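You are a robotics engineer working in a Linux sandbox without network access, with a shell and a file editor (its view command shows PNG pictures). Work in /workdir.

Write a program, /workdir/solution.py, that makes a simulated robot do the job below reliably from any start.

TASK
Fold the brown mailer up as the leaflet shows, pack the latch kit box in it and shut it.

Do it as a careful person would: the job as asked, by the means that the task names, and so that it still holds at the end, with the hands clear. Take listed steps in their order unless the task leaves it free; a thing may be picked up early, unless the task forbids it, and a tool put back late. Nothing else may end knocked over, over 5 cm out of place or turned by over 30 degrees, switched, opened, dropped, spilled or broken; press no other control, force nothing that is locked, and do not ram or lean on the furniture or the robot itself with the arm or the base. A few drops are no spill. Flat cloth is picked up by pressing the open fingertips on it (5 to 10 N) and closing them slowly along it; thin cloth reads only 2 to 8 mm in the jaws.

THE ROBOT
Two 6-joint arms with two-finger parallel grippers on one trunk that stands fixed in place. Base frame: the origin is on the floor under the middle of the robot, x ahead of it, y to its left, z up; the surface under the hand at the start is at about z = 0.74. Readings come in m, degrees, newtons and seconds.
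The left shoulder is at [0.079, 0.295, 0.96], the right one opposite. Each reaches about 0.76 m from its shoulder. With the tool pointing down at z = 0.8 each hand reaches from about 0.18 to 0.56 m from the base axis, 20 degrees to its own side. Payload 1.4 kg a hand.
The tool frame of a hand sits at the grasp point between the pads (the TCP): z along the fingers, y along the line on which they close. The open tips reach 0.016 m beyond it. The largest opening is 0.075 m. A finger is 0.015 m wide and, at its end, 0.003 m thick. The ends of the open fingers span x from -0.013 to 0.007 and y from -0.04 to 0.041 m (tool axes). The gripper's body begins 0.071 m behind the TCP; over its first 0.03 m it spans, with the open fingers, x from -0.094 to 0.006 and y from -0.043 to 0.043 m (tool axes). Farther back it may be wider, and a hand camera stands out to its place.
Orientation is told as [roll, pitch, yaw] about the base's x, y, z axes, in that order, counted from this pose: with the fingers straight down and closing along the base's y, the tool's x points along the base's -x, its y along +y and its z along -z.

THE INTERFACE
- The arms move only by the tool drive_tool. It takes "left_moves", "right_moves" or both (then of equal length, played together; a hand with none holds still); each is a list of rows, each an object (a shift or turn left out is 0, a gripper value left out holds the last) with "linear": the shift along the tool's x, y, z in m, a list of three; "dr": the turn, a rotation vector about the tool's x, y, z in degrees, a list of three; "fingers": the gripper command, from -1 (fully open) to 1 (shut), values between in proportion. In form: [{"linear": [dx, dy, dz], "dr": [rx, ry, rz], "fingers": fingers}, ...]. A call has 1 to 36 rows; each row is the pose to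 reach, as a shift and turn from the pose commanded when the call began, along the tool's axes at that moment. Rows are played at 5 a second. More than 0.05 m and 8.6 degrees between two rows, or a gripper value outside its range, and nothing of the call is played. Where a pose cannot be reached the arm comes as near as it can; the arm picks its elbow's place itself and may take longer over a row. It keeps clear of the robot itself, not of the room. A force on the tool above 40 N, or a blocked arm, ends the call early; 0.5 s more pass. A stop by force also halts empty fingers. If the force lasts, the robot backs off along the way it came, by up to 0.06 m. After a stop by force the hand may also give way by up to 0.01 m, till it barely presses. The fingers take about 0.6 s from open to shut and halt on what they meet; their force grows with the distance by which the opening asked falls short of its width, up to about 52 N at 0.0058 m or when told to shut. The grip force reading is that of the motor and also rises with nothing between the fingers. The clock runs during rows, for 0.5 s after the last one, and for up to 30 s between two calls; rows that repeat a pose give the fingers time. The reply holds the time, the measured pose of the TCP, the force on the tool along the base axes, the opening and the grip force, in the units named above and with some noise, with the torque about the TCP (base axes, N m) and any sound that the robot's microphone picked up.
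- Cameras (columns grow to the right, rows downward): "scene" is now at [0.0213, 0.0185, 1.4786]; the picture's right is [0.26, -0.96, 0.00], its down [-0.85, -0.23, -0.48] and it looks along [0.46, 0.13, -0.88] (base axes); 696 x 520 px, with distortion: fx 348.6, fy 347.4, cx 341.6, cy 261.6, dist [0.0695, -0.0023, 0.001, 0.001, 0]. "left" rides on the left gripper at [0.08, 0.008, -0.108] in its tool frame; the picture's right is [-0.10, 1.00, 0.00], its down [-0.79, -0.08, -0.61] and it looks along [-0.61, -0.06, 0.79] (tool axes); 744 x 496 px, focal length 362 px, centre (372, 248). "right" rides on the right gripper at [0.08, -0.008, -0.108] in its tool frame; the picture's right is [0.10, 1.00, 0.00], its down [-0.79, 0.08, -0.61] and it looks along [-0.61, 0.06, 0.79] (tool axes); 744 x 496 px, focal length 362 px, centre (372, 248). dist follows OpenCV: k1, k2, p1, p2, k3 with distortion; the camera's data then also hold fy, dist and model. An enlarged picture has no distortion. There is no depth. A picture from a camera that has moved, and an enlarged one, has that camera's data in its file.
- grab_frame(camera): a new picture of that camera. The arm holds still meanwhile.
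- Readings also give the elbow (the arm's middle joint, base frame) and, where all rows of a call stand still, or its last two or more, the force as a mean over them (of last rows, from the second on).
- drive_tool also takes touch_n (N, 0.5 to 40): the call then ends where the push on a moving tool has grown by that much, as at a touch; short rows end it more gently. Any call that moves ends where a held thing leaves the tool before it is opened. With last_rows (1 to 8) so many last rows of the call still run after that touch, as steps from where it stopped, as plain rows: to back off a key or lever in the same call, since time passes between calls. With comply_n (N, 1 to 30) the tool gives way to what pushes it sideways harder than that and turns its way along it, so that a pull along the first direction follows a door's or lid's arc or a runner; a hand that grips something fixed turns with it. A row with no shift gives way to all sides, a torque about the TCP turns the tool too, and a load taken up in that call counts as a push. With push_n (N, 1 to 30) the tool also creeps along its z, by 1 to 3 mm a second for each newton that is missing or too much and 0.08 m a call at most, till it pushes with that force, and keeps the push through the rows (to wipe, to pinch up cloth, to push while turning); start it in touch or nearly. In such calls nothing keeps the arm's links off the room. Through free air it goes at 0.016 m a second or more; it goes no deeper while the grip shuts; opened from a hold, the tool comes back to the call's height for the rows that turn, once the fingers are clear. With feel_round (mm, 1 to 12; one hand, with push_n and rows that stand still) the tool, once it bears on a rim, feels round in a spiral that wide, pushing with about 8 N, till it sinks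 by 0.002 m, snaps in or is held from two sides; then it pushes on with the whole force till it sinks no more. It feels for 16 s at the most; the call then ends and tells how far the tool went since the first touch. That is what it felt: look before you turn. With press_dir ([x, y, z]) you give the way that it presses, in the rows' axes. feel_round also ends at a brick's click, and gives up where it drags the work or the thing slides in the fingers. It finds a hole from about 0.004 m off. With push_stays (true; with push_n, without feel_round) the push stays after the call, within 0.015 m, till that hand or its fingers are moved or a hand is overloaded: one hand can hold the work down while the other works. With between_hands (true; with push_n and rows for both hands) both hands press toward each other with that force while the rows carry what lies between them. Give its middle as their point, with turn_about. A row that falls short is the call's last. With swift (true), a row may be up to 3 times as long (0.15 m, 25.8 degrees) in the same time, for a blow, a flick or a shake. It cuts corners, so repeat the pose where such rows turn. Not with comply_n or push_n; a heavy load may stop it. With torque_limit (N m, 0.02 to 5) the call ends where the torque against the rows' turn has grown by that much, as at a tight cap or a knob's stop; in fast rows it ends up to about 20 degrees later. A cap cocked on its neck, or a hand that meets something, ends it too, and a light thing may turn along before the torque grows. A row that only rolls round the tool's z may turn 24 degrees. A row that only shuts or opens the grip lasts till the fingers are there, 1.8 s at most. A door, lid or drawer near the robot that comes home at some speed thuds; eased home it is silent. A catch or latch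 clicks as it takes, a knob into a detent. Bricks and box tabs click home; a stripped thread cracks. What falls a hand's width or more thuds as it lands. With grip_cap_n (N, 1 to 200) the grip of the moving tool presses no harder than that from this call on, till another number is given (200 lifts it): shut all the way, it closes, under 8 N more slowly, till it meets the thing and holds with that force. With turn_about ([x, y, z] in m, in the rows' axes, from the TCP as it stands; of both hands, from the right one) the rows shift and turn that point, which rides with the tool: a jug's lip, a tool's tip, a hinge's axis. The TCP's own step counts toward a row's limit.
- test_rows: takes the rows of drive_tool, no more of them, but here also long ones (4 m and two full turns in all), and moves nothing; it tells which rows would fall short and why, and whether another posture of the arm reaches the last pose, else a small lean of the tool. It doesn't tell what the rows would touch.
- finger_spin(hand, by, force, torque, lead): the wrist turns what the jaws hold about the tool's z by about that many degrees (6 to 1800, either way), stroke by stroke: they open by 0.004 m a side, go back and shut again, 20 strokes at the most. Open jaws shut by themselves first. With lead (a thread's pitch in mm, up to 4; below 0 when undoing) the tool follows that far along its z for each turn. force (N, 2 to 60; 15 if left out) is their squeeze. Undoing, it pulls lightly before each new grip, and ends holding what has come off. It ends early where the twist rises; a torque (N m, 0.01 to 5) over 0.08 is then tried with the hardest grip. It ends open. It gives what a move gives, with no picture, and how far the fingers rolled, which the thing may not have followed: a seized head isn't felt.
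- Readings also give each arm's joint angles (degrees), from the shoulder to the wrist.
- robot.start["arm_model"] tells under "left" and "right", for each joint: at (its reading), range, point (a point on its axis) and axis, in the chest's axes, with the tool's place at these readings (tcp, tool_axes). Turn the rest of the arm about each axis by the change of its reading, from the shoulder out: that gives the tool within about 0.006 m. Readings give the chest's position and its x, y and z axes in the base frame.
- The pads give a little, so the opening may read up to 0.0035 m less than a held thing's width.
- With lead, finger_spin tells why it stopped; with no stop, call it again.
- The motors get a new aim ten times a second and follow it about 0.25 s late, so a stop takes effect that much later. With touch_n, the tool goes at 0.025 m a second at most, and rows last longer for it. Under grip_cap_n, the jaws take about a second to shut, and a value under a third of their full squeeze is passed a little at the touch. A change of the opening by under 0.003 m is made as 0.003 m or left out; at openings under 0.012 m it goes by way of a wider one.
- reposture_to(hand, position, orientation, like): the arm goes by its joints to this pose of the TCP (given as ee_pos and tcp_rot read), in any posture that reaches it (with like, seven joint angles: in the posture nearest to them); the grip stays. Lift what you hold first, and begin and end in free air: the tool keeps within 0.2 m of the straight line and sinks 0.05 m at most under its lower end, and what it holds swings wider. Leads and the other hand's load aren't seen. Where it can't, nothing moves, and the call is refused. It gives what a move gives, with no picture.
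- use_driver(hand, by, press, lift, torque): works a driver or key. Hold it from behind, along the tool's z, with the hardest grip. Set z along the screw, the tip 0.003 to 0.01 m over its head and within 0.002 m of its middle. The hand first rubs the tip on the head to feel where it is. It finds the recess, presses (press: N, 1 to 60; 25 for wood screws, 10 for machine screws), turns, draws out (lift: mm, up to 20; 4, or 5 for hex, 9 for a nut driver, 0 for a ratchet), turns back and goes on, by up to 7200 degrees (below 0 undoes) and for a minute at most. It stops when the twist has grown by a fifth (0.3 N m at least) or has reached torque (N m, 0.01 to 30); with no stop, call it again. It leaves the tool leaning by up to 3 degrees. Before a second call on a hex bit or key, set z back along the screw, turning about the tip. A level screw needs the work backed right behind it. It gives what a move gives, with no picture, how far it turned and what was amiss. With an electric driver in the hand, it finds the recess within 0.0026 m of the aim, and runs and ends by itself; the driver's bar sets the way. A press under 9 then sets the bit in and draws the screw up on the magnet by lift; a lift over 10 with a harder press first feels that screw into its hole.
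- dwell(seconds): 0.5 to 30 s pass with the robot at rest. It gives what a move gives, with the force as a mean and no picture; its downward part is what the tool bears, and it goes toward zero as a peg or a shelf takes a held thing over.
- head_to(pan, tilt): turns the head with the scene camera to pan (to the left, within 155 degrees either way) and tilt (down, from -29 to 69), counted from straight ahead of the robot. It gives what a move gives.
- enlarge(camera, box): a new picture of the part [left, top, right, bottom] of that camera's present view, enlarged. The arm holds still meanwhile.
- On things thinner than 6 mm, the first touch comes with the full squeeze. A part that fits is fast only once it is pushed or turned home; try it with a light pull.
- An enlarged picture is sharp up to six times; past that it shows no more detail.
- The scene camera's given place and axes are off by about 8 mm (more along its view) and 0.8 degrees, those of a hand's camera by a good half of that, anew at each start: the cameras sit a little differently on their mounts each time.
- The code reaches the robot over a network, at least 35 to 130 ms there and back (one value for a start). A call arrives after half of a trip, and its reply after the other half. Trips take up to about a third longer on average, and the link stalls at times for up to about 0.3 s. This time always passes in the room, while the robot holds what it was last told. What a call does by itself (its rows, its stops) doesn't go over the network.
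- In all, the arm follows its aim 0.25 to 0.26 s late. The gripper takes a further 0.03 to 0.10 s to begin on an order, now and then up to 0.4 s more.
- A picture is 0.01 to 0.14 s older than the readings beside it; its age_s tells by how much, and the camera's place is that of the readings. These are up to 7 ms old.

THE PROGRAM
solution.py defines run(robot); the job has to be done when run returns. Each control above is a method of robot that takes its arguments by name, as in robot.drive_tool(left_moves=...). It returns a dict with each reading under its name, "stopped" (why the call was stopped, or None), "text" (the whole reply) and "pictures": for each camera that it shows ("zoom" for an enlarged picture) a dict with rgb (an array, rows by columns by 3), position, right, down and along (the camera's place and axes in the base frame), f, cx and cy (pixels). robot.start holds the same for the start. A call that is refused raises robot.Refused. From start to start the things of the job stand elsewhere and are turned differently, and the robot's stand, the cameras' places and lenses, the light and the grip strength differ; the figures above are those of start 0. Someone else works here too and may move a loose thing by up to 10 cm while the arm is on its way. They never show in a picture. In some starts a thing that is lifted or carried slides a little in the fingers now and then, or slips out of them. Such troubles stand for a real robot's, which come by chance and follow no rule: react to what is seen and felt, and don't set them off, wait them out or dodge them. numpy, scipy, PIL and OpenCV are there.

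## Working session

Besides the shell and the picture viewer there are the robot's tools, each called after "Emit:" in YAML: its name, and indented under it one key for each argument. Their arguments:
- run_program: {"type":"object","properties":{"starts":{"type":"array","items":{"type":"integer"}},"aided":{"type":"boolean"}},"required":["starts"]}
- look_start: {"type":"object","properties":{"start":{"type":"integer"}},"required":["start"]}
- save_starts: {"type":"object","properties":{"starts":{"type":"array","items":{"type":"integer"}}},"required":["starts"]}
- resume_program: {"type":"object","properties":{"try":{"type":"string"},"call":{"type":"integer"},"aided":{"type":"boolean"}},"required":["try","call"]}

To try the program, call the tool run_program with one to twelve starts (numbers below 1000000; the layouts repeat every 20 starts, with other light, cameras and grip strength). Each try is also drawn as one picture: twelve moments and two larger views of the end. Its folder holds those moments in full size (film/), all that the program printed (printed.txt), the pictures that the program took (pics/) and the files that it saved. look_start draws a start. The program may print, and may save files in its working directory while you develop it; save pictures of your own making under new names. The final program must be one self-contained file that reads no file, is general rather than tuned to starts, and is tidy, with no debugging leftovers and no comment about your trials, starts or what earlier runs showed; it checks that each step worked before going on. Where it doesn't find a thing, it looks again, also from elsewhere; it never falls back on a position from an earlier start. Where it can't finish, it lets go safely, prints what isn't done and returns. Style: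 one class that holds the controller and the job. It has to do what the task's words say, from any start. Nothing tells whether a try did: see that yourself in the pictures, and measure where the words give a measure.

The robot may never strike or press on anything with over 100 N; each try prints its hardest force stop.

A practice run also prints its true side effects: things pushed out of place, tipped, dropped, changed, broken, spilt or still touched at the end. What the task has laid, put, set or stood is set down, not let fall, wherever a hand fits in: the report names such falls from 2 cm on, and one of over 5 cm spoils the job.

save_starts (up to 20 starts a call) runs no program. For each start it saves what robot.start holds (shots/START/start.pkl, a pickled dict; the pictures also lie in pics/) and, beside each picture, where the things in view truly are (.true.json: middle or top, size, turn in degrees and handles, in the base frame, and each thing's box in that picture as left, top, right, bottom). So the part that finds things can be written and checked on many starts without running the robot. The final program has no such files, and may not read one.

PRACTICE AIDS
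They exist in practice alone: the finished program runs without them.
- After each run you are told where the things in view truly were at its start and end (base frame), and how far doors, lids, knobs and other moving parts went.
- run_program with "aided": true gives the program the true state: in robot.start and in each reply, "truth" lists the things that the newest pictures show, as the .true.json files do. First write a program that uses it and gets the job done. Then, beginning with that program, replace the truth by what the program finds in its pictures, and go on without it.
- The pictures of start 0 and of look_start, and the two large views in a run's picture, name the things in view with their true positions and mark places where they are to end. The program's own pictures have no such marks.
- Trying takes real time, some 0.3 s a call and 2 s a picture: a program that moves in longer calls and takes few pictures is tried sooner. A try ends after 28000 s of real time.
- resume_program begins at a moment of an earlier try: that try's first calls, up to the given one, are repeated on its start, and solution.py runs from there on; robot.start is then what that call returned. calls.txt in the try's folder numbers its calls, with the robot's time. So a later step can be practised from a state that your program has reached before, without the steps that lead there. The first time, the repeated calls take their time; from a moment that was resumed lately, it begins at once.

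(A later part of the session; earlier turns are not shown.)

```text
truly, at the start (base frame, m): brown mailer middle [0.351, 0.176, 0.741], turned -109.0 degrees; latch kit box middle [0.418, -0.141, 0.754], turned 0.0 degrees; brown mailer inside top [0.354, 0.175, 0.743], turned -109.0 degrees; brown mailer left front ear middle [0.305, 0.315, 0.741], turned to -0.0 degrees (shut 90.0, open 0.0); brown mailer front wall middle [0.265, 0.206, 0.741], turned to 0.0 degrees (shut 90.0, open 0.0); brown mailer left outer wall middle [0.392, 0.294, 0.741], turned to -0.0 degrees (shut 90.0, open 0.0); brown mailer left wall top middle [0.403, 0.327, 0.741], turned to 0.0 degrees (shut 90.0, open 0.0); brown mailer left inner wall middle [0.415, 0.359, 0.741], turned to 0.0 degrees (shut 90.0, open 0.0); brown mailer left back ear middle [0.473, 0.256, 0.741], turned to 0.0 degrees (shut 90.0, open 0.0); brown mailer right front ear middle [0.228, 0.096, 0.741], turned to -0.0 degrees (shut 90.0, open 0.0); brown mailer back wall middle [0.436, 0.146, 0.741], turned to -0.0 degrees (shut 90.0, open 0.0); brown mailer right outer wall middle [0.309, 0.058, 0.741], turned to -0.0 degrees (shut 90.0, open 0.0); brown mailer right wall top middle [0.298, 0.025, 0.741], turned to 0.0 degrees (shut 90.0, open 0.0); brown mailer right back ear middle [0.396, 0.037, 0.741], turned to 0.0 degrees (shut 90.0, open 0.0); brown mailer left lid wing middle [0.555, 0.216, 0.741], turned to 0.0 degrees (shut 90.0, open 0.0); brown mailer lid middle [0.52, 0.117, 0.741], turned to -0.0 degrees (shut 90.0, open 0.0)
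truly, at the end (base frame, m): brown mailer middle [0.351, 0.176, 0.741], turned -109.0 degrees; latch kit box middle [0.418, -0.141, 0.754], turned 0.0 degrees; brown mailer inside top [0.354, 0.175, 0.743], turned -109.0 degrees; brown mailer left front ear middle [0.305, 0.315, 0.741], turned to -0.0 degrees (shut 90.0, open 0.0); brown mailer front wall middle [0.265, 0.206, 0.741], turned to 0.0 degrees (shut 90.0, open 0.0); brown mailer left outer wall middle [0.392, 0.294, 0.741], turned to -0.0 degrees (shut 90.0, open 0.0); brown mailer left wall top middle [0.403, 0.327, 0.741], turned to 0.0 degrees (shut 90.0, open 0.0); brown mailer left inner wall middle [0.415, 0.359, 0.741], turned to 0.0 degrees (shut 90.0, open 0.0); brown mailer left back ear middle [0.473, 0.256, 0.741], turned to 0.0 degrees (shut 90.0, open 0.0); brown mailer right front ear middle [0.228, 0.096, 0.741], turned to -0.0 degrees (shut 90.0, open 0.0); brown mailer back wall middle [0.436, 0.146, 0.741], turned to -0.0 degrees (shut 90.0, open 0.0); brown mailer right outer wall middle [0.309, 0.058, 0.741], turned to -0.0 degrees (shut 90.0, open 0.0); brown mailer right wall top middle [0.298, 0.025, 0.741], turned to 0.0 degrees (shut 90.0, open 0.0); brown mailer right back ear middle [0.396, 0.037, 0.741], turned to 0.0 degrees (shut 90.0, open 0.0); brown mailer left lid wing middle [0.555, 0.216, 0.741], turned to 0.0 degrees (shut 90.0, open 0.0); brown mailer lid middle [0.52, 0.117, 0.741], turned to -0.0 degrees (shut 90.0, open 0.0)
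truly, parts that move: brown mailer left front ear turns from 90 (shut) to 0 (open) degrees: -0 at the start, -0 to -0 on the way, -0 at the end; brown mailer front wall turns from 90 (shut) to 0 (open) degrees: 0 at the start, 0 to 0 on the way, 0 at the end; brown mailer left outer wall turns from 90 (shut) to 0 (open) degrees: -0 at the start, -0 to -0 on the way, -0 at the end; brown mailer left wall top turns from 90 (shut) to 0 (open) degrees: 0 at the start, 0 to 0 on the way, 0 at the end; brown mailer left inner wall turns from 90 (shut) to 0 (open) degrees: 0 at the start, 0 to 0 on the way, 0 at the end; brown mailer left back ear turns from 90 (shut) to 0 (open) degrees: 0 at the start, 0 to 0 on the way, 0 at the end; brown mailer right front ear turns from 90 (shut) to 0 (open) degrees: -0 at the start, -0 to -0 on the way, -0 at the end; brown mailer back wall turns from 90 (shut) to 0 (open) degrees: -0 at the start, -0 to -0 on the way, -0 at the end
Traceback (most recent call last):
  File "solution.py", line 1741, in run
    try: experiment(job); print('DONE')
         ~~~~~~~~~~^^^^^
  File "solution.py", line 1755, in experiment
    j.work()
    ~~~~~~^^
  File "solution.py", line 1625, in work
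    self.achieve("the arms could not be calibrated", self.survey)
    ~~~~~~~~~~~~^^^^^^^^^^^^^^^^^^^^^^^^^^^^^^^^^^^^^^^^^^^^^^^^^
  File "solution.py", line 1681, in achieve
    self.save(str(self.step)); log(f'=== {self.step} call {self.robot.n} t {self.reply["clock"]:.0f} real {time.time()-T0:.0f}: {what}'); self.first = True
    ~~~~~~~~~^^^^^^^^^^^^^^^^
  File "solution.py", line 1674, in save
    pickle.dump((self.robot.n, {k: v for k, v in self.__dict__.items() if k not in ('robot','shots','skip','stop_at','max_fail')}), open(f'cp_{name}.pkl', 'wb'))
    ~~~~~~~~~~~^^^^^^^^^^^^^^^^^^^^^^^^^^^^^^^^^^^^^^^^^^^^^^^^^^^^^^^^^^^^^^^^^^^^^^^^^^^^^^^^^^^^^^^^^^^^^^^^^^^^^^^^^^^^^^^^^^^^^^^^^^^^^^^^^^^^^^^^^^^^^^^^^^
AttributeError: Can't get local object 'experiment.<locals>.note'

start 15: the program crashed; ended at 0 s after 0 calls; force stops 0; side effects: none; picture: runs/088_start15/film.png
truly, at the start (base frame, m): brown mailer middle [0.348, 0.159, 0.741], turned -112.0 degrees; latch kit box middle [0.458, -0.194, 0.754], turned 18.0 degrees; brown mailer inside top [0.352, 0.157, 0.743], turned -112.0 degrees; brown mailer right inner wall middle [0.275, -0.021, 0.741], turned to 0.0 degrees (shut 90.0, open 0.0); brown mailer front wall middle [0.265, 0.193, 0.741], turned to 0.0 degrees (shut 90.0, open 0.0); brown mailer right wall top middle [0.288, 0.011, 0.741], turned to 0.0 degrees (shut 90.0, open 0.0); brown mailer left outer wall middle [0.396, 0.274, 0.741], turned to -0.0 degrees (shut 90.0, open 0.0); brown mailer left front ear middle [0.31, 0.3, 0.741], turned to -0.0 degrees (shut 90.0, open 0.0); brown mailer right outer wall middle [0.301, 0.043, 0.741], turned to -0.0 degrees (shut 90.0, open 0.0); brown mailer left wall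 top middle [0.409, 0.307, 0.741], turned to 0.0 degrees (shut 90.0, open 0.0); brown mailer back wall middle [0.432, 0.124, 0.741], turned to -0.0 degrees (shut 90.0, open 0.0); brown mailer left back ear middle [0.475, 0.233, 0.741], turned to 0.0 degrees (shut 90.0, open 0.0); brown mailer right back ear middle [0.387, 0.017, 0.741], turned to 0.0 degrees (shut 90.0, open 0.0); brown mailer left inner wall middle [0.422, 0.338, 0.741], turned to 0.0 degrees (shut 90.0, open 0.0); brown mailer right front ear middle [0.222, 0.085, 0.741], turned to -0.0 degrees (shut 90.0, open 0.0); brown mailer lid middle [0.514, 0.091, 0.741], turned to -0.0 degrees (shut 90.0, open 0.0)
truly, at the end (base frame, m): brown mailer middle [0.348, 0.159, 0.741], turned -112.0 degrees; latch kit box middle [0.458, -0.194, 0.754], turned 18.0 degrees; brown mailer inside top [0.352, 0.157, 0.743], turned -112.0 degrees; brown mailer right inner wall middle [0.275, -0.021, 0.741], turned to 0.0 degrees (shut 90.0, open 0.0); brown mailer front wall middle [0.265, 0.193, 0.741], turned to 0.0 degrees (shut 90.0, open 0.0); brown mailer right wall top middle [0.288, 0.011, 0.741], turned to 0.0 degrees (shut 90.0, open 0.0); brown mailer left outer wall middle [0.396, 0.274, 0.741], turned to -0.0 degrees (shut 90.0, open 0.0); brown mailer left front ear middle [0.31, 0.3, 0.741], turned to -0.0 degrees (shut 90.0, open 0.0); brown mailer right outer wall middle [0.301, 0.043, 0.741], turned to -0.0 degrees (shut 90.0, open 0.0); brown mailer left wall top middle [0.409, 0.307, 0.741], turned to 0.0 degrees (shut 90.0, open 0.0); brown mailer back wall middle [0.432, 0.124, 0.741], turned to -0.0 degrees (shut 90.0, open 0.0); brown mailer left back ear middle [0.475, 0.233, 0.741], turned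 to 0.0 degrees (shut 90.0, open 0.0); brown mailer right back ear middle [0.387, 0.017, 0.741], turned to 0.0 degrees (shut 90.0, open 0.0); brown mailer left inner wall middle [0.422, 0.338, 0.741], turned to 0.0 degrees (shut 90.0, open 0.0); brown mailer right front ear middle [0.222, 0.085, 0.741], turned to -0.0 degrees (shut 90.0, open 0.0); brown mailer lid middle [0.514, 0.091, 0.741], turned to -0.0 degrees (shut 90.0, open 0.0)
truly, parts that move: brown mailer right inner wall turns from 90 (shut) to 0 (open) degrees: 0 at the start, 0 to 0 on the way, 0 at the end; brown mailer front wall turns from 90 (shut) to 0 (open) degrees: 0 at the start, 0 to 0 on the way, 0 at the end; brown mailer right wall top turns from 90 (shut) to 0 (open) degrees: 0 at the start, 0 to 0 on the way, 0 at the end; brown mailer left outer wall turns from 90 (shut) to 0 (open) degrees: -0 at the start, -0 to -0 on the way, -0 at the end; brown mailer left front ear turns from 90 (shut) to 0 (open) degrees: -0 at the start, -0 to -0 on the way, -0 at the end; brown mailer right outer wall turns from 90 (shut) to 0 (open) degrees: -0 at the start, -0 to -0 on the way, -0 at the end; brown mailer left wall top turns from 90 (shut) to 0 (open) degrees: 0 at the start, 0 to 0 on the way, 0 at the end; brown mailer back wall turns from 90 (shut) to 0 (open) degrees: -0 at the start, -0 to -0 on the way, -0 at the end
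Traceback (most recent call last):
  File "solution.py", line 1741, in run
    try: experiment(job); print('DONE')
         ~~~~~~~~~~^^^^^
  File "solution.py", line 1755, in experiment
    j.work()
    ~~~~~~^^
  File "solution.py", line 1625, in work
    self.achieve("the arms could not be calibrated", self.survey)
    ~~~~~~~~~~~~^^^^^^^^^^^^^^^^^^^^^^^^^^^^^^^^^^^^^^^^^^^^^^^^^
  File "solution.py", line 1681, in achieve
    self.save(str(self.step)); log(f'=== {self.step} call {self.robot.n} t {self.reply["clock"]:.0f} real {time.time()-T0:.0f}: {what}'); self.first = True
    ~~~~~~~~~^^^^^^^^^^^^^^^^
  File "solution.py", line 1674, in save
    pickle.dump((self.robot.n, {k: v for k, v in self.__dict__.items() if k not in ('robot','shots','skip','stop_at','max_fail')}), open(f'cp_{name}.pkl', 'wb'))
    ~~~~~~~~~~~^^^^^^^^^^^^^^^^^^^^^^^^^^^^^^^^^^^^^^^^^^^^^^^^^^^^^^^^^^^^^^^^^^^^^^^^^^^^^^^^^^^^^^^^^^^^^^^^^^^^^^^^^^^^^^^^^^^^^^^^^^^^^^^^^^^^^^^^^^^^^^^^^^
AttributeError: Can't get local object 'experiment.<locals>.note'

start 16: the program crashed; ended at 0 s after 0 calls; force stops 0; side effects: none; picture: runs/088_start16/film.png
truly, at the start (base frame, m): brown mailer middle [0.41, 0.073, 0.741], turned -113.0 degrees; latch kit box middle [0.458, -0.151, 0.754], turned 152.0 degrees; brown mailer inside top [0.414, 0.072, 0.743], turned -113.0 degrees; brown mailer left front ear middle [0.374, 0.215, 0.741], turned to -0.0 degrees (shut 90.0, open 0.0); brown mailer left outer wall middle [0.46, 0.188, 0.741], turned to -0.0 degrees (shut 90.0, open 0.0); brown mailer left wall top middle [0.473, 0.22, 0.741], turned to 0.0 degrees (shut 90.0, open 0.0); brown mailer front wall middle [0.327, 0.109, 0.741], turned to 0.0 degrees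 (shut 90.0, open 0.0); brown mailer left inner wall middle [0.487, 0.252, 0.741], turned to 0.0 degrees (shut 90.0, open 0.0); brown mailer left back ear middle [0.538, 0.145, 0.741], turned to 0.0 degrees (shut 90.0, open 0.0); brown mailer back wall middle [0.493, 0.037, 0.741], turned to -0.0 degrees (shut 90.0, open 0.0); brown mailer right front ear middle [0.282, 0.002, 0.741], turned to -0.0 degrees (shut 90.0, open 0.0); brown mailer right outer wall middle [0.361, -0.042, 0.741], turned to -0.0 degrees (shut 90.0, open 0.0); brown mailer left lid wing middle [0.617, 0.099, 0.741], turned to 0.0 degrees (shut 90.0, open 0.0); brown mailer right wall top middle [0.347, -0.074, 0.741], turned to 0.0 degrees (shut 90.0, open 0.0); brown mailer right back ear middle [0.446, -0.069, 0.741], turned to 0.0 degrees (shut 90.0, open 0.0); brown mailer lid middle [0.575, 0.002, 0.741], turned to -0.0 degrees (shut 90.0, open 0.0)
truly, at the end (base frame, m): brown mailer middle [0.41, 0.073, 0.741], turned -113.0 degrees; latch kit box middle [0.458, -0.151, 0.754], turned 152.0 degrees; brown mailer inside top [0.414, 0.072, 0.743], turned -113.0 degrees; brown mailer left front ear middle [0.374, 0.215, 0.741], turned to -0.0 degrees (shut 90.0, open 0.0); brown mailer left outer wall middle [0.46, 0.188, 0.741], turned to -0.0 degrees (shut 90.0, open 0.0); brown mailer left wall top middle [0.473, 0.22, 0.741], turned to 0.0 degrees (shut 90.0, open 0.0); brown mailer front wall middle [0.327, 0.109, 0.741], turned to 0.0 degrees (shut 90.0, open 0.0); brown mailer left inner wall middle [0.487, 0.252, 0.741], turned to 0.0 degrees (shut 90.0, open 0.0); brown mailer left back ear middle [0.538, 0.145, 0.741], turned to 0.0 degrees (shut 90.0, open 0.0); brown mailer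 back wall middle [0.493, 0.037, 0.741], turned to -0.0 degrees (shut 90.0, open 0.0); brown mailer right front ear middle [0.282, 0.002, 0.741], turned to -0.0 degrees (shut 90.0, open 0.0); brown mailer right outer wall middle [0.361, -0.042, 0.741], turned to -0.0 degrees (shut 90.0, open 0.0); brown mailer left lid wing middle [0.617, 0.099, 0.741], turned to 0.0 degrees (shut 90.0, open 0.0); brown mailer right wall top middle [0.347, -0.074, 0.741], turned to 0.0 degrees (shut 90.0, open 0.0); brown mailer right back ear middle [0.446, -0.069, 0.741], turned to 0.0 degrees (shut 90.0, open 0.0); brown mailer lid middle [0.575, 0.002, 0.741], turned to -0.0 degrees (shut 90.0, open 0.0)
truly, parts that move: brown mailer left front ear turns from 90 (shut) to 0 (open) degrees: -0 at the start, -0 to -0 on the way, -0 at the end; brown mailer left outer wall turns from 90 (shut) to 0 (open) degrees: -0 at the start, -0 to -0 on the way, -0 at the end; brown mailer left wall top turns from 90 (shut) to 0 (open) degrees: 0 at the start, 0 to 0 on the way, 0 at the end; brown mailer front wall turns from 90 (shut) to 0 (open) degrees: 0 at the start, 0 to 0 on the way, 0 at the end; brown mailer left inner wall turns from 90 (shut) to 0 (open) degrees: 0 at the start, 0 to 0 on the way, 0 at the end; brown mailer left back ear turns from 90 (shut) to 0 (open) degrees: 0 at the start, 0 to 0 on the way, 0 at the end; brown mailer back wall turns from 90 (shut) to 0 (open) degrees: -0 at the start, -0 to -0 on the way, -0 at the end; brown mailer right front ear turns from 90 (shut) to 0 (open) degrees: -0 at the start, -0 to -0 on the way, -0 at the end
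Traceback (most recent call last):
  File "solution.py", line 1741, in run
    try: experiment(job); print('DONE')
         ~~~~~~~~~~^^^^^
  File "solution.py", line 1755, in experiment
    j.work()
    ~~~~~~^^
  File "solution.py", line 1625, in work
    self.achieve("the arms could not be calibrated", self.survey)
    ~~~~~~~~~~~~^^^^^^^^^^^^^^^^^^^^^^^^^^^^^^^^^^^^^^^^^^^^^^^^^
  File "solution.py", line 1681, in achieve
    self.save(str(self.step)); log(f'=== {self.step} call {self.robot.n} t {self.reply["clock"]:.0f} real {time.time()-T0:.0f}: {what}'); self.first = True
    ~~~~~~~~~^^^^^^^^^^^^^^^^
  File "solution.py", line 1674, in save
    pickle.dump((self.robot.n, {k: v for k, v in self.__dict__.items() if k not in ('robot','shots','skip','stop_at','max_fail')}), open(f'cp_{name}.pkl', 'wb'))
    ~~~~~~~~~~~^^^^^^^^^^^^^^^^^^^^^^^^^^^^^^^^^^^^^^^^^^^^^^^^^^^^^^^^^^^^^^^^^^^^^^^^^^^^^^^^^^^^^^^^^^^^^^^^^^^^^^^^^^^^^^^^^^^^^^^^^^^^^^^^^^^^^^^^^^^^^^^^^^
AttributeError: Can't get local object 'experiment.<locals>.note'

start 17: the program crashed; ended at 0 s after 0 calls; force stops 0; side effects: none; picture: runs/088_start17/film.png
truly, at the start (base frame, m): brown mailer middle [0.34, 0.262, 0.741], turned -97.0 degrees; latch kit box middle [0.335, -0.055, 0.754], turned -1.0 degrees; brown mailer inside top [0.344, 0.261, 0.743], turned -97.0 degrees; brown mailer right inner wall middle [0.315, 0.069, 0.741], turned to 0.0 degrees (shut 90.0, open 0.0); brown mailer right wall top middle [0.319, 0.103, 0.741], turned to 0.0 degrees (shut 90.0, open 0.0); brown mailer right outer wall middle [0.324, 0.138, 0.741], turned to -0.0 degrees (shut 90.0, open 0.0); brown mailer front wall middle [0.251, 0.273, 0.741], turned to 0.0 degrees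 (shut 90.0, open 0.0); brown mailer right front ear middle [0.237, 0.158, 0.741], turned to -0.0 degrees (shut 90.0, open 0.0); brown mailer left front ear middle [0.267, 0.388, 0.741], turned to -0.0 degrees (shut 90.0, open 0.0); brown mailer left outer wall middle [0.356, 0.386, 0.741], turned to -0.0 degrees (shut 90.0, open 0.0); brown mailer right back ear middle [0.414, 0.135, 0.741], turned to 0.0 degrees (shut 90.0, open 0.0); brown mailer left wall top middle [0.361, 0.42, 0.741], turned to 0.0 degrees (shut 90.0, open 0.0); brown mailer left inner wall middle [0.365, 0.454, 0.741], turned to 0.0 degrees (shut 90.0, open 0.0); brown mailer back wall middle [0.43, 0.25, 0.741], turned to -0.0 degrees (shut 90.0, open 0.0); brown mailer left back ear middle [0.444, 0.365, 0.741], turned to 0.0 degrees (shut 90.0, open 0.0); brown mailer right lid wing middle [0.505, 0.134, 0.741], turned to 0.0 degrees (shut 90.0, open 0.0)
truly, at the end (base frame, m): brown mailer middle [0.34, 0.262, 0.741], turned -97.0 degrees; latch kit box middle [0.335, -0.055, 0.754], turned -1.0 degrees; brown mailer inside top [0.344, 0.261, 0.743], turned -97.0 degrees; brown mailer right inner wall middle [0.315, 0.069, 0.741], turned to 0.0 degrees (shut 90.0, open 0.0); brown mailer right wall top middle [0.319, 0.103, 0.741], turned to 0.0 degrees (shut 90.0, open 0.0); brown mailer right outer wall middle [0.324, 0.138, 0.741], turned to -0.0 degrees (shut 90.0, open 0.0); brown mailer front wall middle [0.251, 0.273, 0.741], turned to 0.0 degrees (shut 90.0, open 0.0); brown mailer right front ear middle [0.237, 0.158, 0.741], turned to -0.0 degrees (shut 90.0, open 0.0); brown mailer left front ear middle [0.267, 0.388, 0.741], turned to -0.0 degrees (shut 90.0, open 0.0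); brown mailer left outer wall middle [0.356, 0.386, 0.741], turned to -0.0 degrees (shut 90.0, open 0.0); brown mailer right back ear middle [0.414, 0.135, 0.741], turned to 0.0 degrees (shut 90.0, open 0.0); brown mailer left wall top middle [0.361, 0.42, 0.741], turned to 0.0 degrees (shut 90.0, open 0.0); brown mailer left inner wall middle [0.365, 0.454, 0.741], turned to 0.0 degrees (shut 90.0, open 0.0); brown mailer back wall middle [0.43, 0.25, 0.741], turned to -0.0 degrees (shut 90.0, open 0.0); brown mailer left back ear middle [0.444, 0.365, 0.741], turned to 0.0 degrees (shut 90.0, open 0.0); brown mailer right lid wing middle [0.505, 0.134, 0.741], turned to 0.0 degrees (shut 90.0, open 0.0)
truly, parts that move: brown mailer right inner wall turns from 90 (shut) to 0 (open) degrees: 0 at the start, 0 to 0 on the way, 0 at the end; brown mailer right wall top turns from 90 (shut) to 0 (open) degrees: 0 at the start, 0 to 0 on the way, 0 at the end; brown mailer right outer wall turns from 90 (shut) to 0 (open) degrees: -0 at the start, -0 to -0 on the way, -0 at the end; brown mailer front wall turns from 90 (shut) to 0 (open) degrees: 0 at the start, 0 to 0 on the way, 0 at the end; brown mailer right front ear turns from 90 (shut) to 0 (open) degrees: -0 at the start, -0 to -0 on the way, -0 at the end; brown mailer left front ear turns from 90 (shut) to 0 (open) degrees: -0 at the start, -0 to -0 on the way, -0 at the end; brown mailer left outer wall turns from 90 (shut) to 0 (open) degrees: -0 at the start, -0 to -0 on the way, -0 at the end; brown mailer right back ear turns from 90 (shut) to 0 (open) degrees: 0 at the start, 0 to 0 on the way, 0 at the end
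Traceback (most recent call last):
  File "solution.py", line 1741, in run
    try: experiment(job); print('DONE')
         ~~~~~~~~~~^^^^^
  File "solution.py", line 1755, in experiment
    j.work()
    ~~~~~~^^
  File "solution.py", line 1625, in work
    self.achieve("the arms could not be calibrated", self.survey)
    ~~~~~~~~~~~~^^^^^^^^^^^^^^^^^^^^^^^^^^^^^^^^^^^^^^^^^^^^^^^^^
  File "solution.py", line 1681, in achieve
    self.save(str(self.step)); log(f'=== {self.step} call {self.robot.n} t {self.reply["clock"]:.0f} real {time.time()-T0:.0f}: {what}'); self.first = True
    ~~~~~~~~~^^^^^^^^^^^^^^^^
  File "solution.py", line 1674, in save
    pickle.dump((self.robot.n, {k: v for k, v in self.__dict__.items() if k not in ('robot','shots','skip','stop_at','max_fail')}), open(f'cp_{name}.pkl', 'wb'))
    ~~~~~~~~~~~^^^^^^^^^^^^^^^^^^^^^^^^^^^^^^^^^^^^^^^^^^^^^^^^^^^^^^^^^^^^^^^^^^^^^^^^^^^^^^^^^^^^^^^^^^^^^^^^^^^^^^^^^^^^^^^^^^^^^^^^^^^^^^^^^^^^^^^^^^^^^^^^^^
AttributeError: Can't get local object 'experiment.<locals>.note'

start 18: the program crashed; ended at 0 s after 0 calls; force stops 0; side effects: none; picture: runs/088_start18/film.png
truly, at the start (base frame, m): brown mailer middle [0.341, 0.207, 0.741], turned -84.0 degrees; latch kit box middle [0.469, -0.128, 0.754], turned 17.0 degrees; brown mailer inside top [0.345, 0.207, 0.743], turned -84.0 degrees; brown mailer right inner wall middle [0.361, 0.013, 0.741], turned to 0.0 degrees (shut 90.0, open 0.0); brown mailer right front ear middle [0.265, 0.082, 0.741], turned to -0.0 degrees (shut 90.0, open 0.0); brown mailer right wall top middle [0.358, 0.048, 0.741], turned to 0.0 degrees (shut 90.0, open 0.0); brown mailer right outer wall middle [0.354, 0.082, 0.741], turned to -0.0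 degrees (shut 90.0, open 0.0); brown mailer front wall middle [0.252, 0.197, 0.741], turned to 0.0 degrees (shut 90.0, open 0.0); brown mailer left outer wall middle [0.329, 0.331, 0.741], turned to -0.0 degrees (shut 90.0, open 0.0); brown mailer left front ear middle [0.241, 0.313, 0.741], turned to -0.0 degrees (shut 90.0, open 0.0); brown mailer back wall middle [0.432, 0.216, 0.741], turned to -0.0 degrees (shut 90.0, open 0.0); brown mailer left wall top middle [0.325, 0.366, 0.741], turned to 0.0 degrees (shut 90.0, open 0.0); brown mailer left back ear middle [0.418, 0.331, 0.741], turned to 0.0 degrees (shut 90.0, open 0.0); brown mailer left inner wall middle [0.321, 0.4, 0.741], turned to 0.0 degrees (shut 90.0, open 0.0); brown mailer right back ear middle [0.442, 0.1, 0.741], turned to 0.0 degrees (shut 90.0, open 0.0); brown mailer lid middle [0.52, 0.225, 0.741], turned to -0.0 degrees (shut 90.0, open 0.0)
truly, at the end (base frame, m): brown mailer middle [0.341, 0.207, 0.741], turned -84.0 degrees; latch kit box middle [0.469, -0.128, 0.754], turned 17.0 degrees; brown mailer inside top [0.345, 0.207, 0.743], turned -84.0 degrees; brown mailer right inner wall middle [0.361, 0.013, 0.741], turned to 0.0 degrees (shut 90.0, open 0.0); brown mailer right front ear middle [0.265, 0.082, 0.741], turned to -0.0 degrees (shut 90.0, open 0.0); brown mailer right wall top middle [0.358, 0.048, 0.741], turned to 0.0 degrees (shut 90.0, open 0.0); brown mailer right outer wall middle [0.354, 0.082, 0.741], turned to -0.0 degrees (shut 90.0, open 0.0); brown mailer front wall middle [0.252, 0.197, 0.741], turned to 0.0 degrees (shut 90.0, open 0.0); brown mailer left outer wall middle [0.329, 0.331, 0.741], turned to -0.0 degrees (shut 90.0, open 0.0); brown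 mailer left front ear middle [0.241, 0.313, 0.741], turned to -0.0 degrees (shut 90.0, open 0.0); brown mailer back wall middle [0.432, 0.216, 0.741], turned to -0.0 degrees (shut 90.0, open 0.0); brown mailer left wall top middle [0.325, 0.366, 0.741], turned to 0.0 degrees (shut 90.0, open 0.0); brown mailer left back ear middle [0.418, 0.331, 0.741], turned to 0.0 degrees (shut 90.0, open 0.0); brown mailer left inner wall middle [0.321, 0.4, 0.741], turned to 0.0 degrees (shut 90.0, open 0.0); brown mailer right back ear middle [0.442, 0.1, 0.741], turned to 0.0 degrees (shut 90.0, open 0.0); brown mailer lid middle [0.52, 0.225, 0.741], turned to -0.0 degrees (shut 90.0, open 0.0)
truly, parts that move: brown mailer right inner wall turns from 90 (shut) to 0 (open) degrees: 0 at the start, 0 to 0 on the way, 0 at the end; brown mailer right front ear turns from 90 (shut) to 0 (open) degrees: -0 at the start, -0 to -0 on the way, -0 at the end; brown mailer right wall top turns from 90 (shut) to 0 (open) degrees: 0 at the start, 0 to 0 on the way, 0 at the end; brown mailer right outer wall turns from 90 (shut) to 0 (open) degrees: -0 at the start, -0 to -0 on the way, -0 at the end; brown mailer front wall turns from 90 (shut) to 0 (open) degrees: 0 at the start, 0 to 0 on the way, 0 at the end; brown mailer left outer wall turns from 90 (shut) to 0 (open) degrees: -0 at the start, -0 to -0 on the way, -0 at the end; brown mailer left front ear turns from 90 (shut) to 0 (open) degrees: -0 at the start, -0 to -0 on the way, -0 at the end; brown mailer back wall turns from 90 (shut) to 0 (open) degrees: -0 at the start, -0 to -0 on the way, -0 at the end
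Traceback (most recent call last):
  File "solution.py", line 1741, in run
    try: experiment(job); print('DONE')
         ~~~~~~~~~~^^^^^
  File "solution.py", line 1755, in experiment
    j.work()
    ~~~~~~^^
  File "solution.py", line 1625, in work
    self.achieve("the arms could not be calibrated", self.survey)
    ~~~~~~~~~~~~^^^^^^^^^^^^^^^^^^^^^^^^^^^^^^^^^^^^^^^^^^^^^^^^^
  File "solution.py", line 1681, in achieve
    self.save(str(self.step)); log(f'=== {self.step} call {self.robot.n} t {self.reply["clock"]:.0f} real {time.time()-T0:.0f}: {what}'); self.first = True
    ~~~~~~~~~^^^^^^^^^^^^^^^^
  File "solution.py", line 1674, in save
    pickle.dump((self.robot.n, {k: v for k, v in self.__dict__.items() if k not in ('robot','shots','skip','stop_at','max_fail')}), open(f'cp_{name}.pkl', 'wb'))
    ~~~~~~~~~~~^^^^^^^^^^^^^^^^^^^^^^^^^^^^^^^^^^^^^^^^^^^^^^^^^^^^^^^^^^^^^^^^^^^^^^^^^^^^^^^^^^^^^^^^^^^^^^^^^^^^^^^^^^^^^^^^^^^^^^^^^^^^^^^^^^^^^^^^^^^^^^^^^^
AttributeError: Can't get local object 'experiment.<locals>.note'

start 19: the program crashed; ended at 0 s after 0 calls; force stops 0; side effects: none; picture: runs/088_start19/film.png
truly, at the start (base frame, m): brown mailer middle [0.359, 0.238, 0.741], turned -71.0 degrees; latch kit box middle [0.369, -0.063, 0.754], turned 115.0 degrees; brown mailer inside top [0.363, 0.24, 0.743], turned -71.0 degrees; brown mailer front wall middle [0.274, 0.21, 0.741], turned to 0.0 degrees (shut 90.0, open 0.0); brown mailer left front ear middle [0.237, 0.32, 0.741], turned to -0.0 degrees (shut 90.0, open 0.0); brown mailer left outer wall middle [0.319, 0.357, 0.741], turned to -0.0 degrees (shut 90.0, open 0.0); brown mailer left wall top middle [0.308, 0.39, 0.741], turned to 0.0 degrees (shut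 90.0, open 0.0); brown mailer left inner wall middle [0.297, 0.422, 0.741], turned to 0.0 degrees (shut 90.0, open 0.0); brown mailer back wall middle [0.445, 0.268, 0.741], turned to -0.0 degrees (shut 90.0, open 0.0); brown mailer left back ear middle [0.406, 0.377, 0.741], turned to 0.0 degrees (shut 90.0, open 0.0); brown mailer right front ear middle [0.312, 0.1, 0.741], turned to -0.0 degrees (shut 90.0, open 0.0); brown mailer right outer wall middle [0.399, 0.12, 0.741], turned to -0.0 degrees (shut 90.0, open 0.0); brown mailer right wall top middle [0.41, 0.087, 0.741], turned to 0.0 degrees (shut 90.0, open 0.0); brown mailer right back ear middle [0.481, 0.157, 0.741], turned to 0.0 degrees (shut 90.0, open 0.0); brown mailer lid middle [0.529, 0.296, 0.741], turned to -0.0 degrees (shut 90.0, open 0.0); brown mailer left lid wing middle [0.496, 0.396, 0.741], turned to 0.0 degrees (shut 90.0, open 0.0)
truly, at the end (base frame, m): brown mailer middle [0.359, 0.238, 0.741], turned -71.0 degrees; latch kit box middle [0.369, -0.063, 0.754], turned 115.0 degrees; brown mailer inside top [0.363, 0.24, 0.743], turned -71.0 degrees; brown mailer front wall middle [0.274, 0.21, 0.741], turned to 0.0 degrees (shut 90.0, open 0.0); brown mailer left front ear middle [0.237, 0.32, 0.741], turned to -0.0 degrees (shut 90.0, open 0.0); brown mailer left outer wall middle [0.319, 0.357, 0.741], turned to -0.0 degrees (shut 90.0, open 0.0); brown mailer left wall top middle [0.308, 0.39, 0.741], turned to 0.0 degrees (shut 90.0, open 0.0); brown mailer left inner wall middle [0.297, 0.422, 0.741], turned to 0.0 degrees (shut 90.0, open 0.0); brown mailer back wall middle [0.445, 0.268, 0.741], turned to -0.0 degrees (shut 90.0, open 0.0); brown mailer left back ear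 middle [0.406, 0.377, 0.741], turned to 0.0 degrees (shut 90.0, open 0.0); brown mailer right front ear middle [0.312, 0.1, 0.741], turned to -0.0 degrees (shut 90.0, open 0.0); brown mailer right outer wall middle [0.399, 0.12, 0.741], turned to -0.0 degrees (shut 90.0, open 0.0); brown mailer right wall top middle [0.41, 0.087, 0.741], turned to 0.0 degrees (shut 90.0, open 0.0); brown mailer right back ear middle [0.481, 0.157, 0.741], turned to 0.0 degrees (shut 90.0, open 0.0); brown mailer lid middle [0.529, 0.296, 0.741], turned to -0.0 degrees (shut 90.0, open 0.0); brown mailer left lid wing middle [0.496, 0.396, 0.741], turned to 0.0 degrees (shut 90.0, open 0.0)
truly, parts that move: brown mailer front wall turns from 90 (shut) to 0 (open) degrees: 0 at the start, 0 to 0 on the way, 0 at the end; brown mailer left front ear turns from 90 (shut) to 0 (open) degrees: -0 at the start, -0 to -0 on the way, -0 at the end; brown mailer left outer wall turns from 90 (shut) to 0 (open) degrees: -0 at the start, -0 to -0 on the way, -0 at the end; brown mailer left wall top turns from 90 (shut) to 0 (open) degrees: 0 at the start, 0 to 0 on the way, 0 at the end; brown mailer left inner wall turns from 90 (shut) to 0 (open) degrees: 0 at the start, 0 to 0 on the way, 0 at the end; brown mailer back wall turns from 90 (shut) to 0 (open) degrees: -0 at the start, -0 to -0 on the way, -0 at the end; brown mailer left back ear turns from 90 (shut) to 0 (open) degrees: 0 at the start, 0 to 0 on the way, 0 at the end; brown mailer right front ear turns from 90 (shut) to 0 (open) degrees: -0 at the start, -0 to -0 on the way, -0 at the end
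Traceback (most recent call last):
  File "solution.py", line 1741, in run
    try: experiment(job); print('DONE')
         ~~~~~~~~~~^^^^^
  File "solution.py", line 1755, in experiment
    j.work()
    ~~~~~~^^
  File "solution.py", line 1625, in work
    self.achieve("the arms could not be calibrated", self.survey)
    ~~~~~~~~~~~~^^^^^^^^^^^^^^^^^^^^^^^^^^^^^^^^^^^^^^^^^^^^^^^^^
  File "solution.py", line 1681, in achieve
    self.save(str(self.step)); log(f'=== {self.step} call {self.robot.n} t {self.reply["clock"]:.0f} real {time.time()-T0:.0f}: {what}'); self.first = True
    ~~~~~~~~~^^^^^^^^^^^^^^^^
  File "solution.py", line 1674, in save
    pickle.dump((self.robot.n, {k: v for k, v in self.__dict__.items() if k not in ('robot','shots','skip','stop_at','max_fail')}), open(f'cp_{name}.pkl', 'wb'))
    ~~~~~~~~~~~^^^^^^^^^^^^^^^^^^^^^^^^^^^^^^^^^^^^^^^^^^^^^^^^^^^^^^^^^^^^^^^^^^^^^^^^^^^^^^^^^^^^^^^^^^^^^^^^^^^^^^^^^^^^^^^^^^^^^^^^^^^^^^^^^^^^^^^^^^^^^^^^^^
AttributeError: Can't get local object 'experiment.<locals>.note'

start 20: the program crashed; ended at 0 s after 0 calls; force stops 0; side effects: none; picture: runs/088_start20/film.png
truly, at the start (base frame, m): brown mailer middle [0.375, 0.164, 0.741], turned -127.0 degrees; latch kit box middle [0.454, -0.119, 0.754], turned -2.0 degrees; brown mailer inside top [0.379, 0.162, 0.743], turned -127.0 degrees; brown mailer front wall middle [0.303, 0.218, 0.741], turned to 0.0 degrees (shut 90.0, open 0.0); brown mailer left front ear middle [0.373, 0.311, 0.741], turned to -0.0 degrees (shut 90.0, open 0.0); brown mailer right front ear middle [0.234, 0.124, 0.741], turned to -0.0 degrees (shut 90.0, open 0.0); brown mailer left outer wall middle [0.45, 0.264, 0.741], turned to -0.0 degrees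 (shut 90.0, open 0.0); brown mailer left wall top middle [0.471, 0.292, 0.741], turned to 0.0 degrees (shut 90.0, open 0.0); brown mailer right outer wall middle [0.301, 0.064, 0.741], turned to -0.0 degrees (shut 90.0, open 0.0); brown mailer left inner wall middle [0.491, 0.32, 0.741], turned to 0.0 degrees (shut 90.0, open 0.0); brown mailer back wall middle [0.448, 0.11, 0.741], turned to -0.0 degrees (shut 90.0, open 0.0); brown mailer right wall top middle [0.28, 0.036, 0.741], turned to 0.0 degrees (shut 90.0, open 0.0); brown mailer left back ear middle [0.516, 0.204, 0.741], turned to 0.0 degrees (shut 90.0, open 0.0); brown mailer right back ear middle [0.378, 0.018, 0.741], turned to 0.0 degrees (shut 90.0, open 0.0); brown mailer right inner wall middle [0.259, 0.008, 0.741], turned to 0.0 degrees (shut 90.0, open 0.0); brown mailer lid middle [0.519, 0.057, 0.741], turned to -0.0 degrees (shut 90.0, open 0.0)
truly, at the end (base frame, m): brown mailer middle [0.375, 0.164, 0.741], turned -127.0 degrees; latch kit box middle [0.454, -0.119, 0.754], turned -2.0 degrees; brown mailer inside top [0.379, 0.162, 0.743], turned -127.0 degrees; brown mailer front wall middle [0.303, 0.218, 0.741], turned to 0.0 degrees (shut 90.0, open 0.0); brown mailer left front ear middle [0.373, 0.311, 0.741], turned to -0.0 degrees (shut 90.0, open 0.0); brown mailer right front ear middle [0.234, 0.124, 0.741], turned to -0.0 degrees (shut 90.0, open 0.0); brown mailer left outer wall middle [0.45, 0.264, 0.741], turned to -0.0 degrees (shut 90.0, open 0.0); brown mailer left wall top middle [0.471, 0.292, 0.741], turned to 0.0 degrees (shut 90.0, open 0.0); brown mailer right outer wall middle [0.301, 0.064, 0.741], turned to -0.0 degrees (shut 90.0, open 0.0); brown mailer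 left inner wall middle [0.491, 0.32, 0.741], turned to 0.0 degrees (shut 90.0, open 0.0); brown mailer back wall middle [0.448, 0.11, 0.741], turned to -0.0 degrees (shut 90.0, open 0.0); brown mailer right wall top middle [0.28, 0.036, 0.741], turned to 0.0 degrees (shut 90.0, open 0.0); brown mailer left back ear middle [0.516, 0.204, 0.741], turned to 0.0 degrees (shut 90.0, open 0.0); brown mailer right back ear middle [0.378, 0.018, 0.741], turned to 0.0 degrees (shut 90.0, open 0.0); brown mailer right inner wall middle [0.259, 0.008, 0.741], turned to 0.0 degrees (shut 90.0, open 0.0); brown mailer lid middle [0.519, 0.057, 0.741], turned to -0.0 degrees (shut 90.0, open 0.0)
truly, parts that move: brown mailer front wall turns from 90 (shut) to 0 (open) degrees: 0 at the start, 0 to 0 on the way, 0 at the end; brown mailer left front ear turns from 90 (shut) to 0 (open) degrees: -0 at the start, -0 to -0 on the way, -0 at the end; brown mailer right front ear turns from 90 (shut) to 0 (open) degrees: -0 at the start, -0 to -0 on the way, -0 at the end; brown mailer left outer wall turns from 90 (shut) to 0 (open) degrees: -0 at the start, -0 to -0 on the way, -0 at the end; brown mailer left wall top turns from 90 (shut) to 0 (open) degrees: 0 at the start, 0 to 0 on the way, 0 at the end; brown mailer right outer wall turns from 90 (shut) to 0 (open) degrees: -0 at the start, -0 to -0 on the way, -0 at the end; brown mailer left inner wall turns from 90 (shut) to 0 (open) degrees: 0 at the start, 0 to 0 on the way, 0 at the end; brown mailer back wall turns from 90 (shut) to 0 (open) degrees: -0 at the start, -0 to -0 on the way, -0 at the end
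Traceback (most recent call last):
  File "solution.py", line 1741, in run
    try: experiment(job); print('DONE')
         ~~~~~~~~~~^^^^^
  File "solution.py", line 1755, in experiment
    j.work()
    ~~~~~~^^
  File "solution.py", line 1625, in work
    self.achieve("the arms could not be calibrated", self.survey)
    ~~~~~~~~~~~~^^^^^^^^^^^^^^^^^^^^^^^^^^^^^^^^^^^^^^^^^^^^^^^^^
  File "solution.py", line 1681, in achieve
    self.save(str(self.step)); log(f'=== {self.step} call {self.robot.n} t {self.reply["clock"]:.0f} real {time.time()-T0:.0f}: {what}'); self.first = True
    ~~~~~~~~~^^^^^^^^^^^^^^^^
  File "solution.py", line 1674, in save
    pickle.dump((self.robot.n, {k: v for k, v in self.__dict__.items() if k not in ('robot','shots','skip','stop_at','max_fail')}), open(f'cp_{name}.pkl', 'wb'))
    ~~~~~~~~~~~^^^^^^^^^^^^^^^^^^^^^^^^^^^^^^^^^^^^^^^^^^^^^^^^^^^^^^^^^^^^^^^^^^^^^^^^^^^^^^^^^^^^^^^^^^^^^^^^^^^^^^^^^^^^^^^^^^^^^^^^^^^^^^^^^^^^^^^^^^^^^^^^^^
AttributeError: Can't get local object 'experiment.<locals>.note'

start 21: the program crashed; ended at 0 s after 0 calls; force stops 0; side effects: none; picture: runs/088_start21/film.png
truly, at the start (base frame, m): brown mailer middle [0.339, 0.136, 0.741], turned -118.0 degrees; latch kit box middle [0.332, -0.182, 0.754], turned 139.0 degrees; brown mailer inside top [0.343, 0.134, 0.743], turned -118.0 degrees; brown mailer left outer wall middle [0.398, 0.246, 0.741], turned to -0.0 degrees (shut 90.0, open 0.0); brown mailer front wall middle [0.26, 0.179, 0.741], turned to 0.0 degrees (shut 90.0, open 0.0); brown mailer left front ear middle [0.316, 0.281, 0.741], turned to -0.0 degrees (shut 90.0, open 0.0); brown mailer back wall middle [0.419, 0.093, 0.741], turned to -0.0 degrees (shut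 90.0, open 0.0); brown mailer left wall top middle [0.415, 0.277, 0.741], turned to 0.0 degrees (shut 90.0, open 0.0); brown mailer left back ear middle [0.473, 0.196, 0.741], turned to 0.0 degrees (shut 90.0, open 0.0); brown mailer left inner wall middle [0.431, 0.307, 0.741], turned to 0.0 degrees (shut 90.0, open 0.0); brown mailer right outer wall middle [0.28, 0.026, 0.741], turned to -0.0 degrees (shut 90.0, open 0.0); brown mailer right front ear middle [0.206, 0.076, 0.741], turned to -0.0 degrees (shut 90.0, open 0.0); brown mailer right back ear middle [0.363, -0.008, 0.741], turned to 0.0 degrees (shut 90.0, open 0.0); brown mailer lid middle [0.497, 0.051, 0.741], turned to -0.0 degrees (shut 90.0, open 0.0); brown mailer left lid wing middle [0.548, 0.144, 0.741], turned to 0.0 degrees (shut 90.0, open 0.0); brown mailer right wall top middle [0.263, -0.005, 0.741], turned to 0.0 degrees (shut 90.0, open 0.0)
truly, at the end (base frame, m): brown mailer middle [0.339, 0.136, 0.741], turned -118.0 degrees; latch kit box middle [0.332, -0.182, 0.754], turned 139.0 degrees; brown mailer inside top [0.343, 0.134, 0.743], turned -118.0 degrees; brown mailer left outer wall middle [0.398, 0.246, 0.741], turned to -0.0 degrees (shut 90.0, open 0.0); brown mailer front wall middle [0.26, 0.179, 0.741], turned to 0.0 degrees (shut 90.0, open 0.0); brown mailer left front ear middle [0.316, 0.281, 0.741], turned to -0.0 degrees (shut 90.0, open 0.0); brown mailer back wall middle [0.419, 0.093, 0.741], turned to -0.0 degrees (shut 90.0, open 0.0); brown mailer left wall top middle [0.415, 0.277, 0.741], turned to 0.0 degrees (shut 90.0, open 0.0); brown mailer left back ear middle [0.473, 0.196, 0.741], turned to 0.0 degrees (shut 90.0, open 0.0); brown mailer left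 inner wall middle [0.431, 0.307, 0.741], turned to 0.0 degrees (shut 90.0, open 0.0); brown mailer right outer wall middle [0.28, 0.026, 0.741], turned to -0.0 degrees (shut 90.0, open 0.0); brown mailer right front ear middle [0.206, 0.076, 0.741], turned to -0.0 degrees (shut 90.0, open 0.0); brown mailer right back ear middle [0.363, -0.008, 0.741], turned to 0.0 degrees (shut 90.0, open 0.0); brown mailer lid middle [0.497, 0.051, 0.741], turned to -0.0 degrees (shut 90.0, open 0.0); brown mailer left lid wing middle [0.548, 0.144, 0.741], turned to 0.0 degrees (shut 90.0, open 0.0); brown mailer right wall top middle [0.263, -0.005, 0.741], turned to 0.0 degrees (shut 90.0, open 0.0)
truly, parts that move: brown mailer left outer wall turns from 90 (shut) to 0 (open) degrees: -0 at the start, -0 to -0 on the way, -0 at the end; brown mailer front wall turns from 90 (shut) to 0 (open) degrees: 0 at the start, 0 to 0 on the way, 0 at the end; brown mailer left front ear turns from 90 (shut) to 0 (open) degrees: -0 at the start, -0 to -0 on the way, -0 at the end; brown mailer back wall turns from 90 (shut) to 0 (open) degrees: -0 at the start, -0 to -0 on the way, -0 at the end; brown mailer left wall top turns from 90 (shut) to 0 (open) degrees: 0 at the start, 0 to 0 on the way, 0 at the end; brown mailer left back ear turns from 90 (shut) to 0 (open) degrees: 0 at the start, 0 to 0 on the way, 0 at the end; brown mailer left inner wall turns from 90 (shut) to 0 (open) degrees: 0 at the start, 0 to 0 on the way, 0 at the end; brown mailer right outer wall turns from 90 (shut) to 0 (open) degrees: -0 at the start, -0 to -0 on the way, -0 at the end
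Traceback (most recent call last):
  File "solution.py", line 1741, in run
    try: experiment(job); print('DONE')
         ~~~~~~~~~~^^^^^
  File "solution.py", line 1755, in experiment
    j.work()
    ~~~~~~^^
  File "solution.py", line 1625, in work
    self.achieve("the arms could not be calibrated", self.survey)
    ~~~~~~~~~~~~^^^^^^^^^^^^^^^^^^^^^^^^^^^^^^^^^^^^^^^^^^^^^^^^^
  File "solution.py", line 1681, in achieve
    self.save(str(self.step)); log(f'=== {self.step} call {self.robot.n} t {self.reply["clock"]:.0f} real {time.time()-T0:.0f}: {what}'); self.first = True
    ~~~~~~~~~^^^^^^^^^^^^^^^^
  File "solution.py", line 1674, in save
    pickle.dump((self.robot.n, {k: v for k, v in self.__dict__.items() if k not in ('robot','shots','skip','stop_at','max_fail')}), open(f'cp_{name}.pkl', 'wb'))
    ~~~~~~~~~~~^^^^^^^^^^^^^^^^^^^^^^^^^^^^^^^^^^^^^^^^^^^^^^^^^^^^^^^^^^^^^^^^^^^^^^^^^^^^^^^^^^^^^^^^^^^^^^^^^^^^^^^^^^^^^^^^^^^^^^^^^^^^^^^^^^^^^^^^^^^^^^^^^^
AttributeError: Can't get local object 'experiment.<locals>.note'

start 22: the program crashed; ended at 0 s after 0 calls; force stops 0; side effects: none; picture: runs/088_start22/film.png
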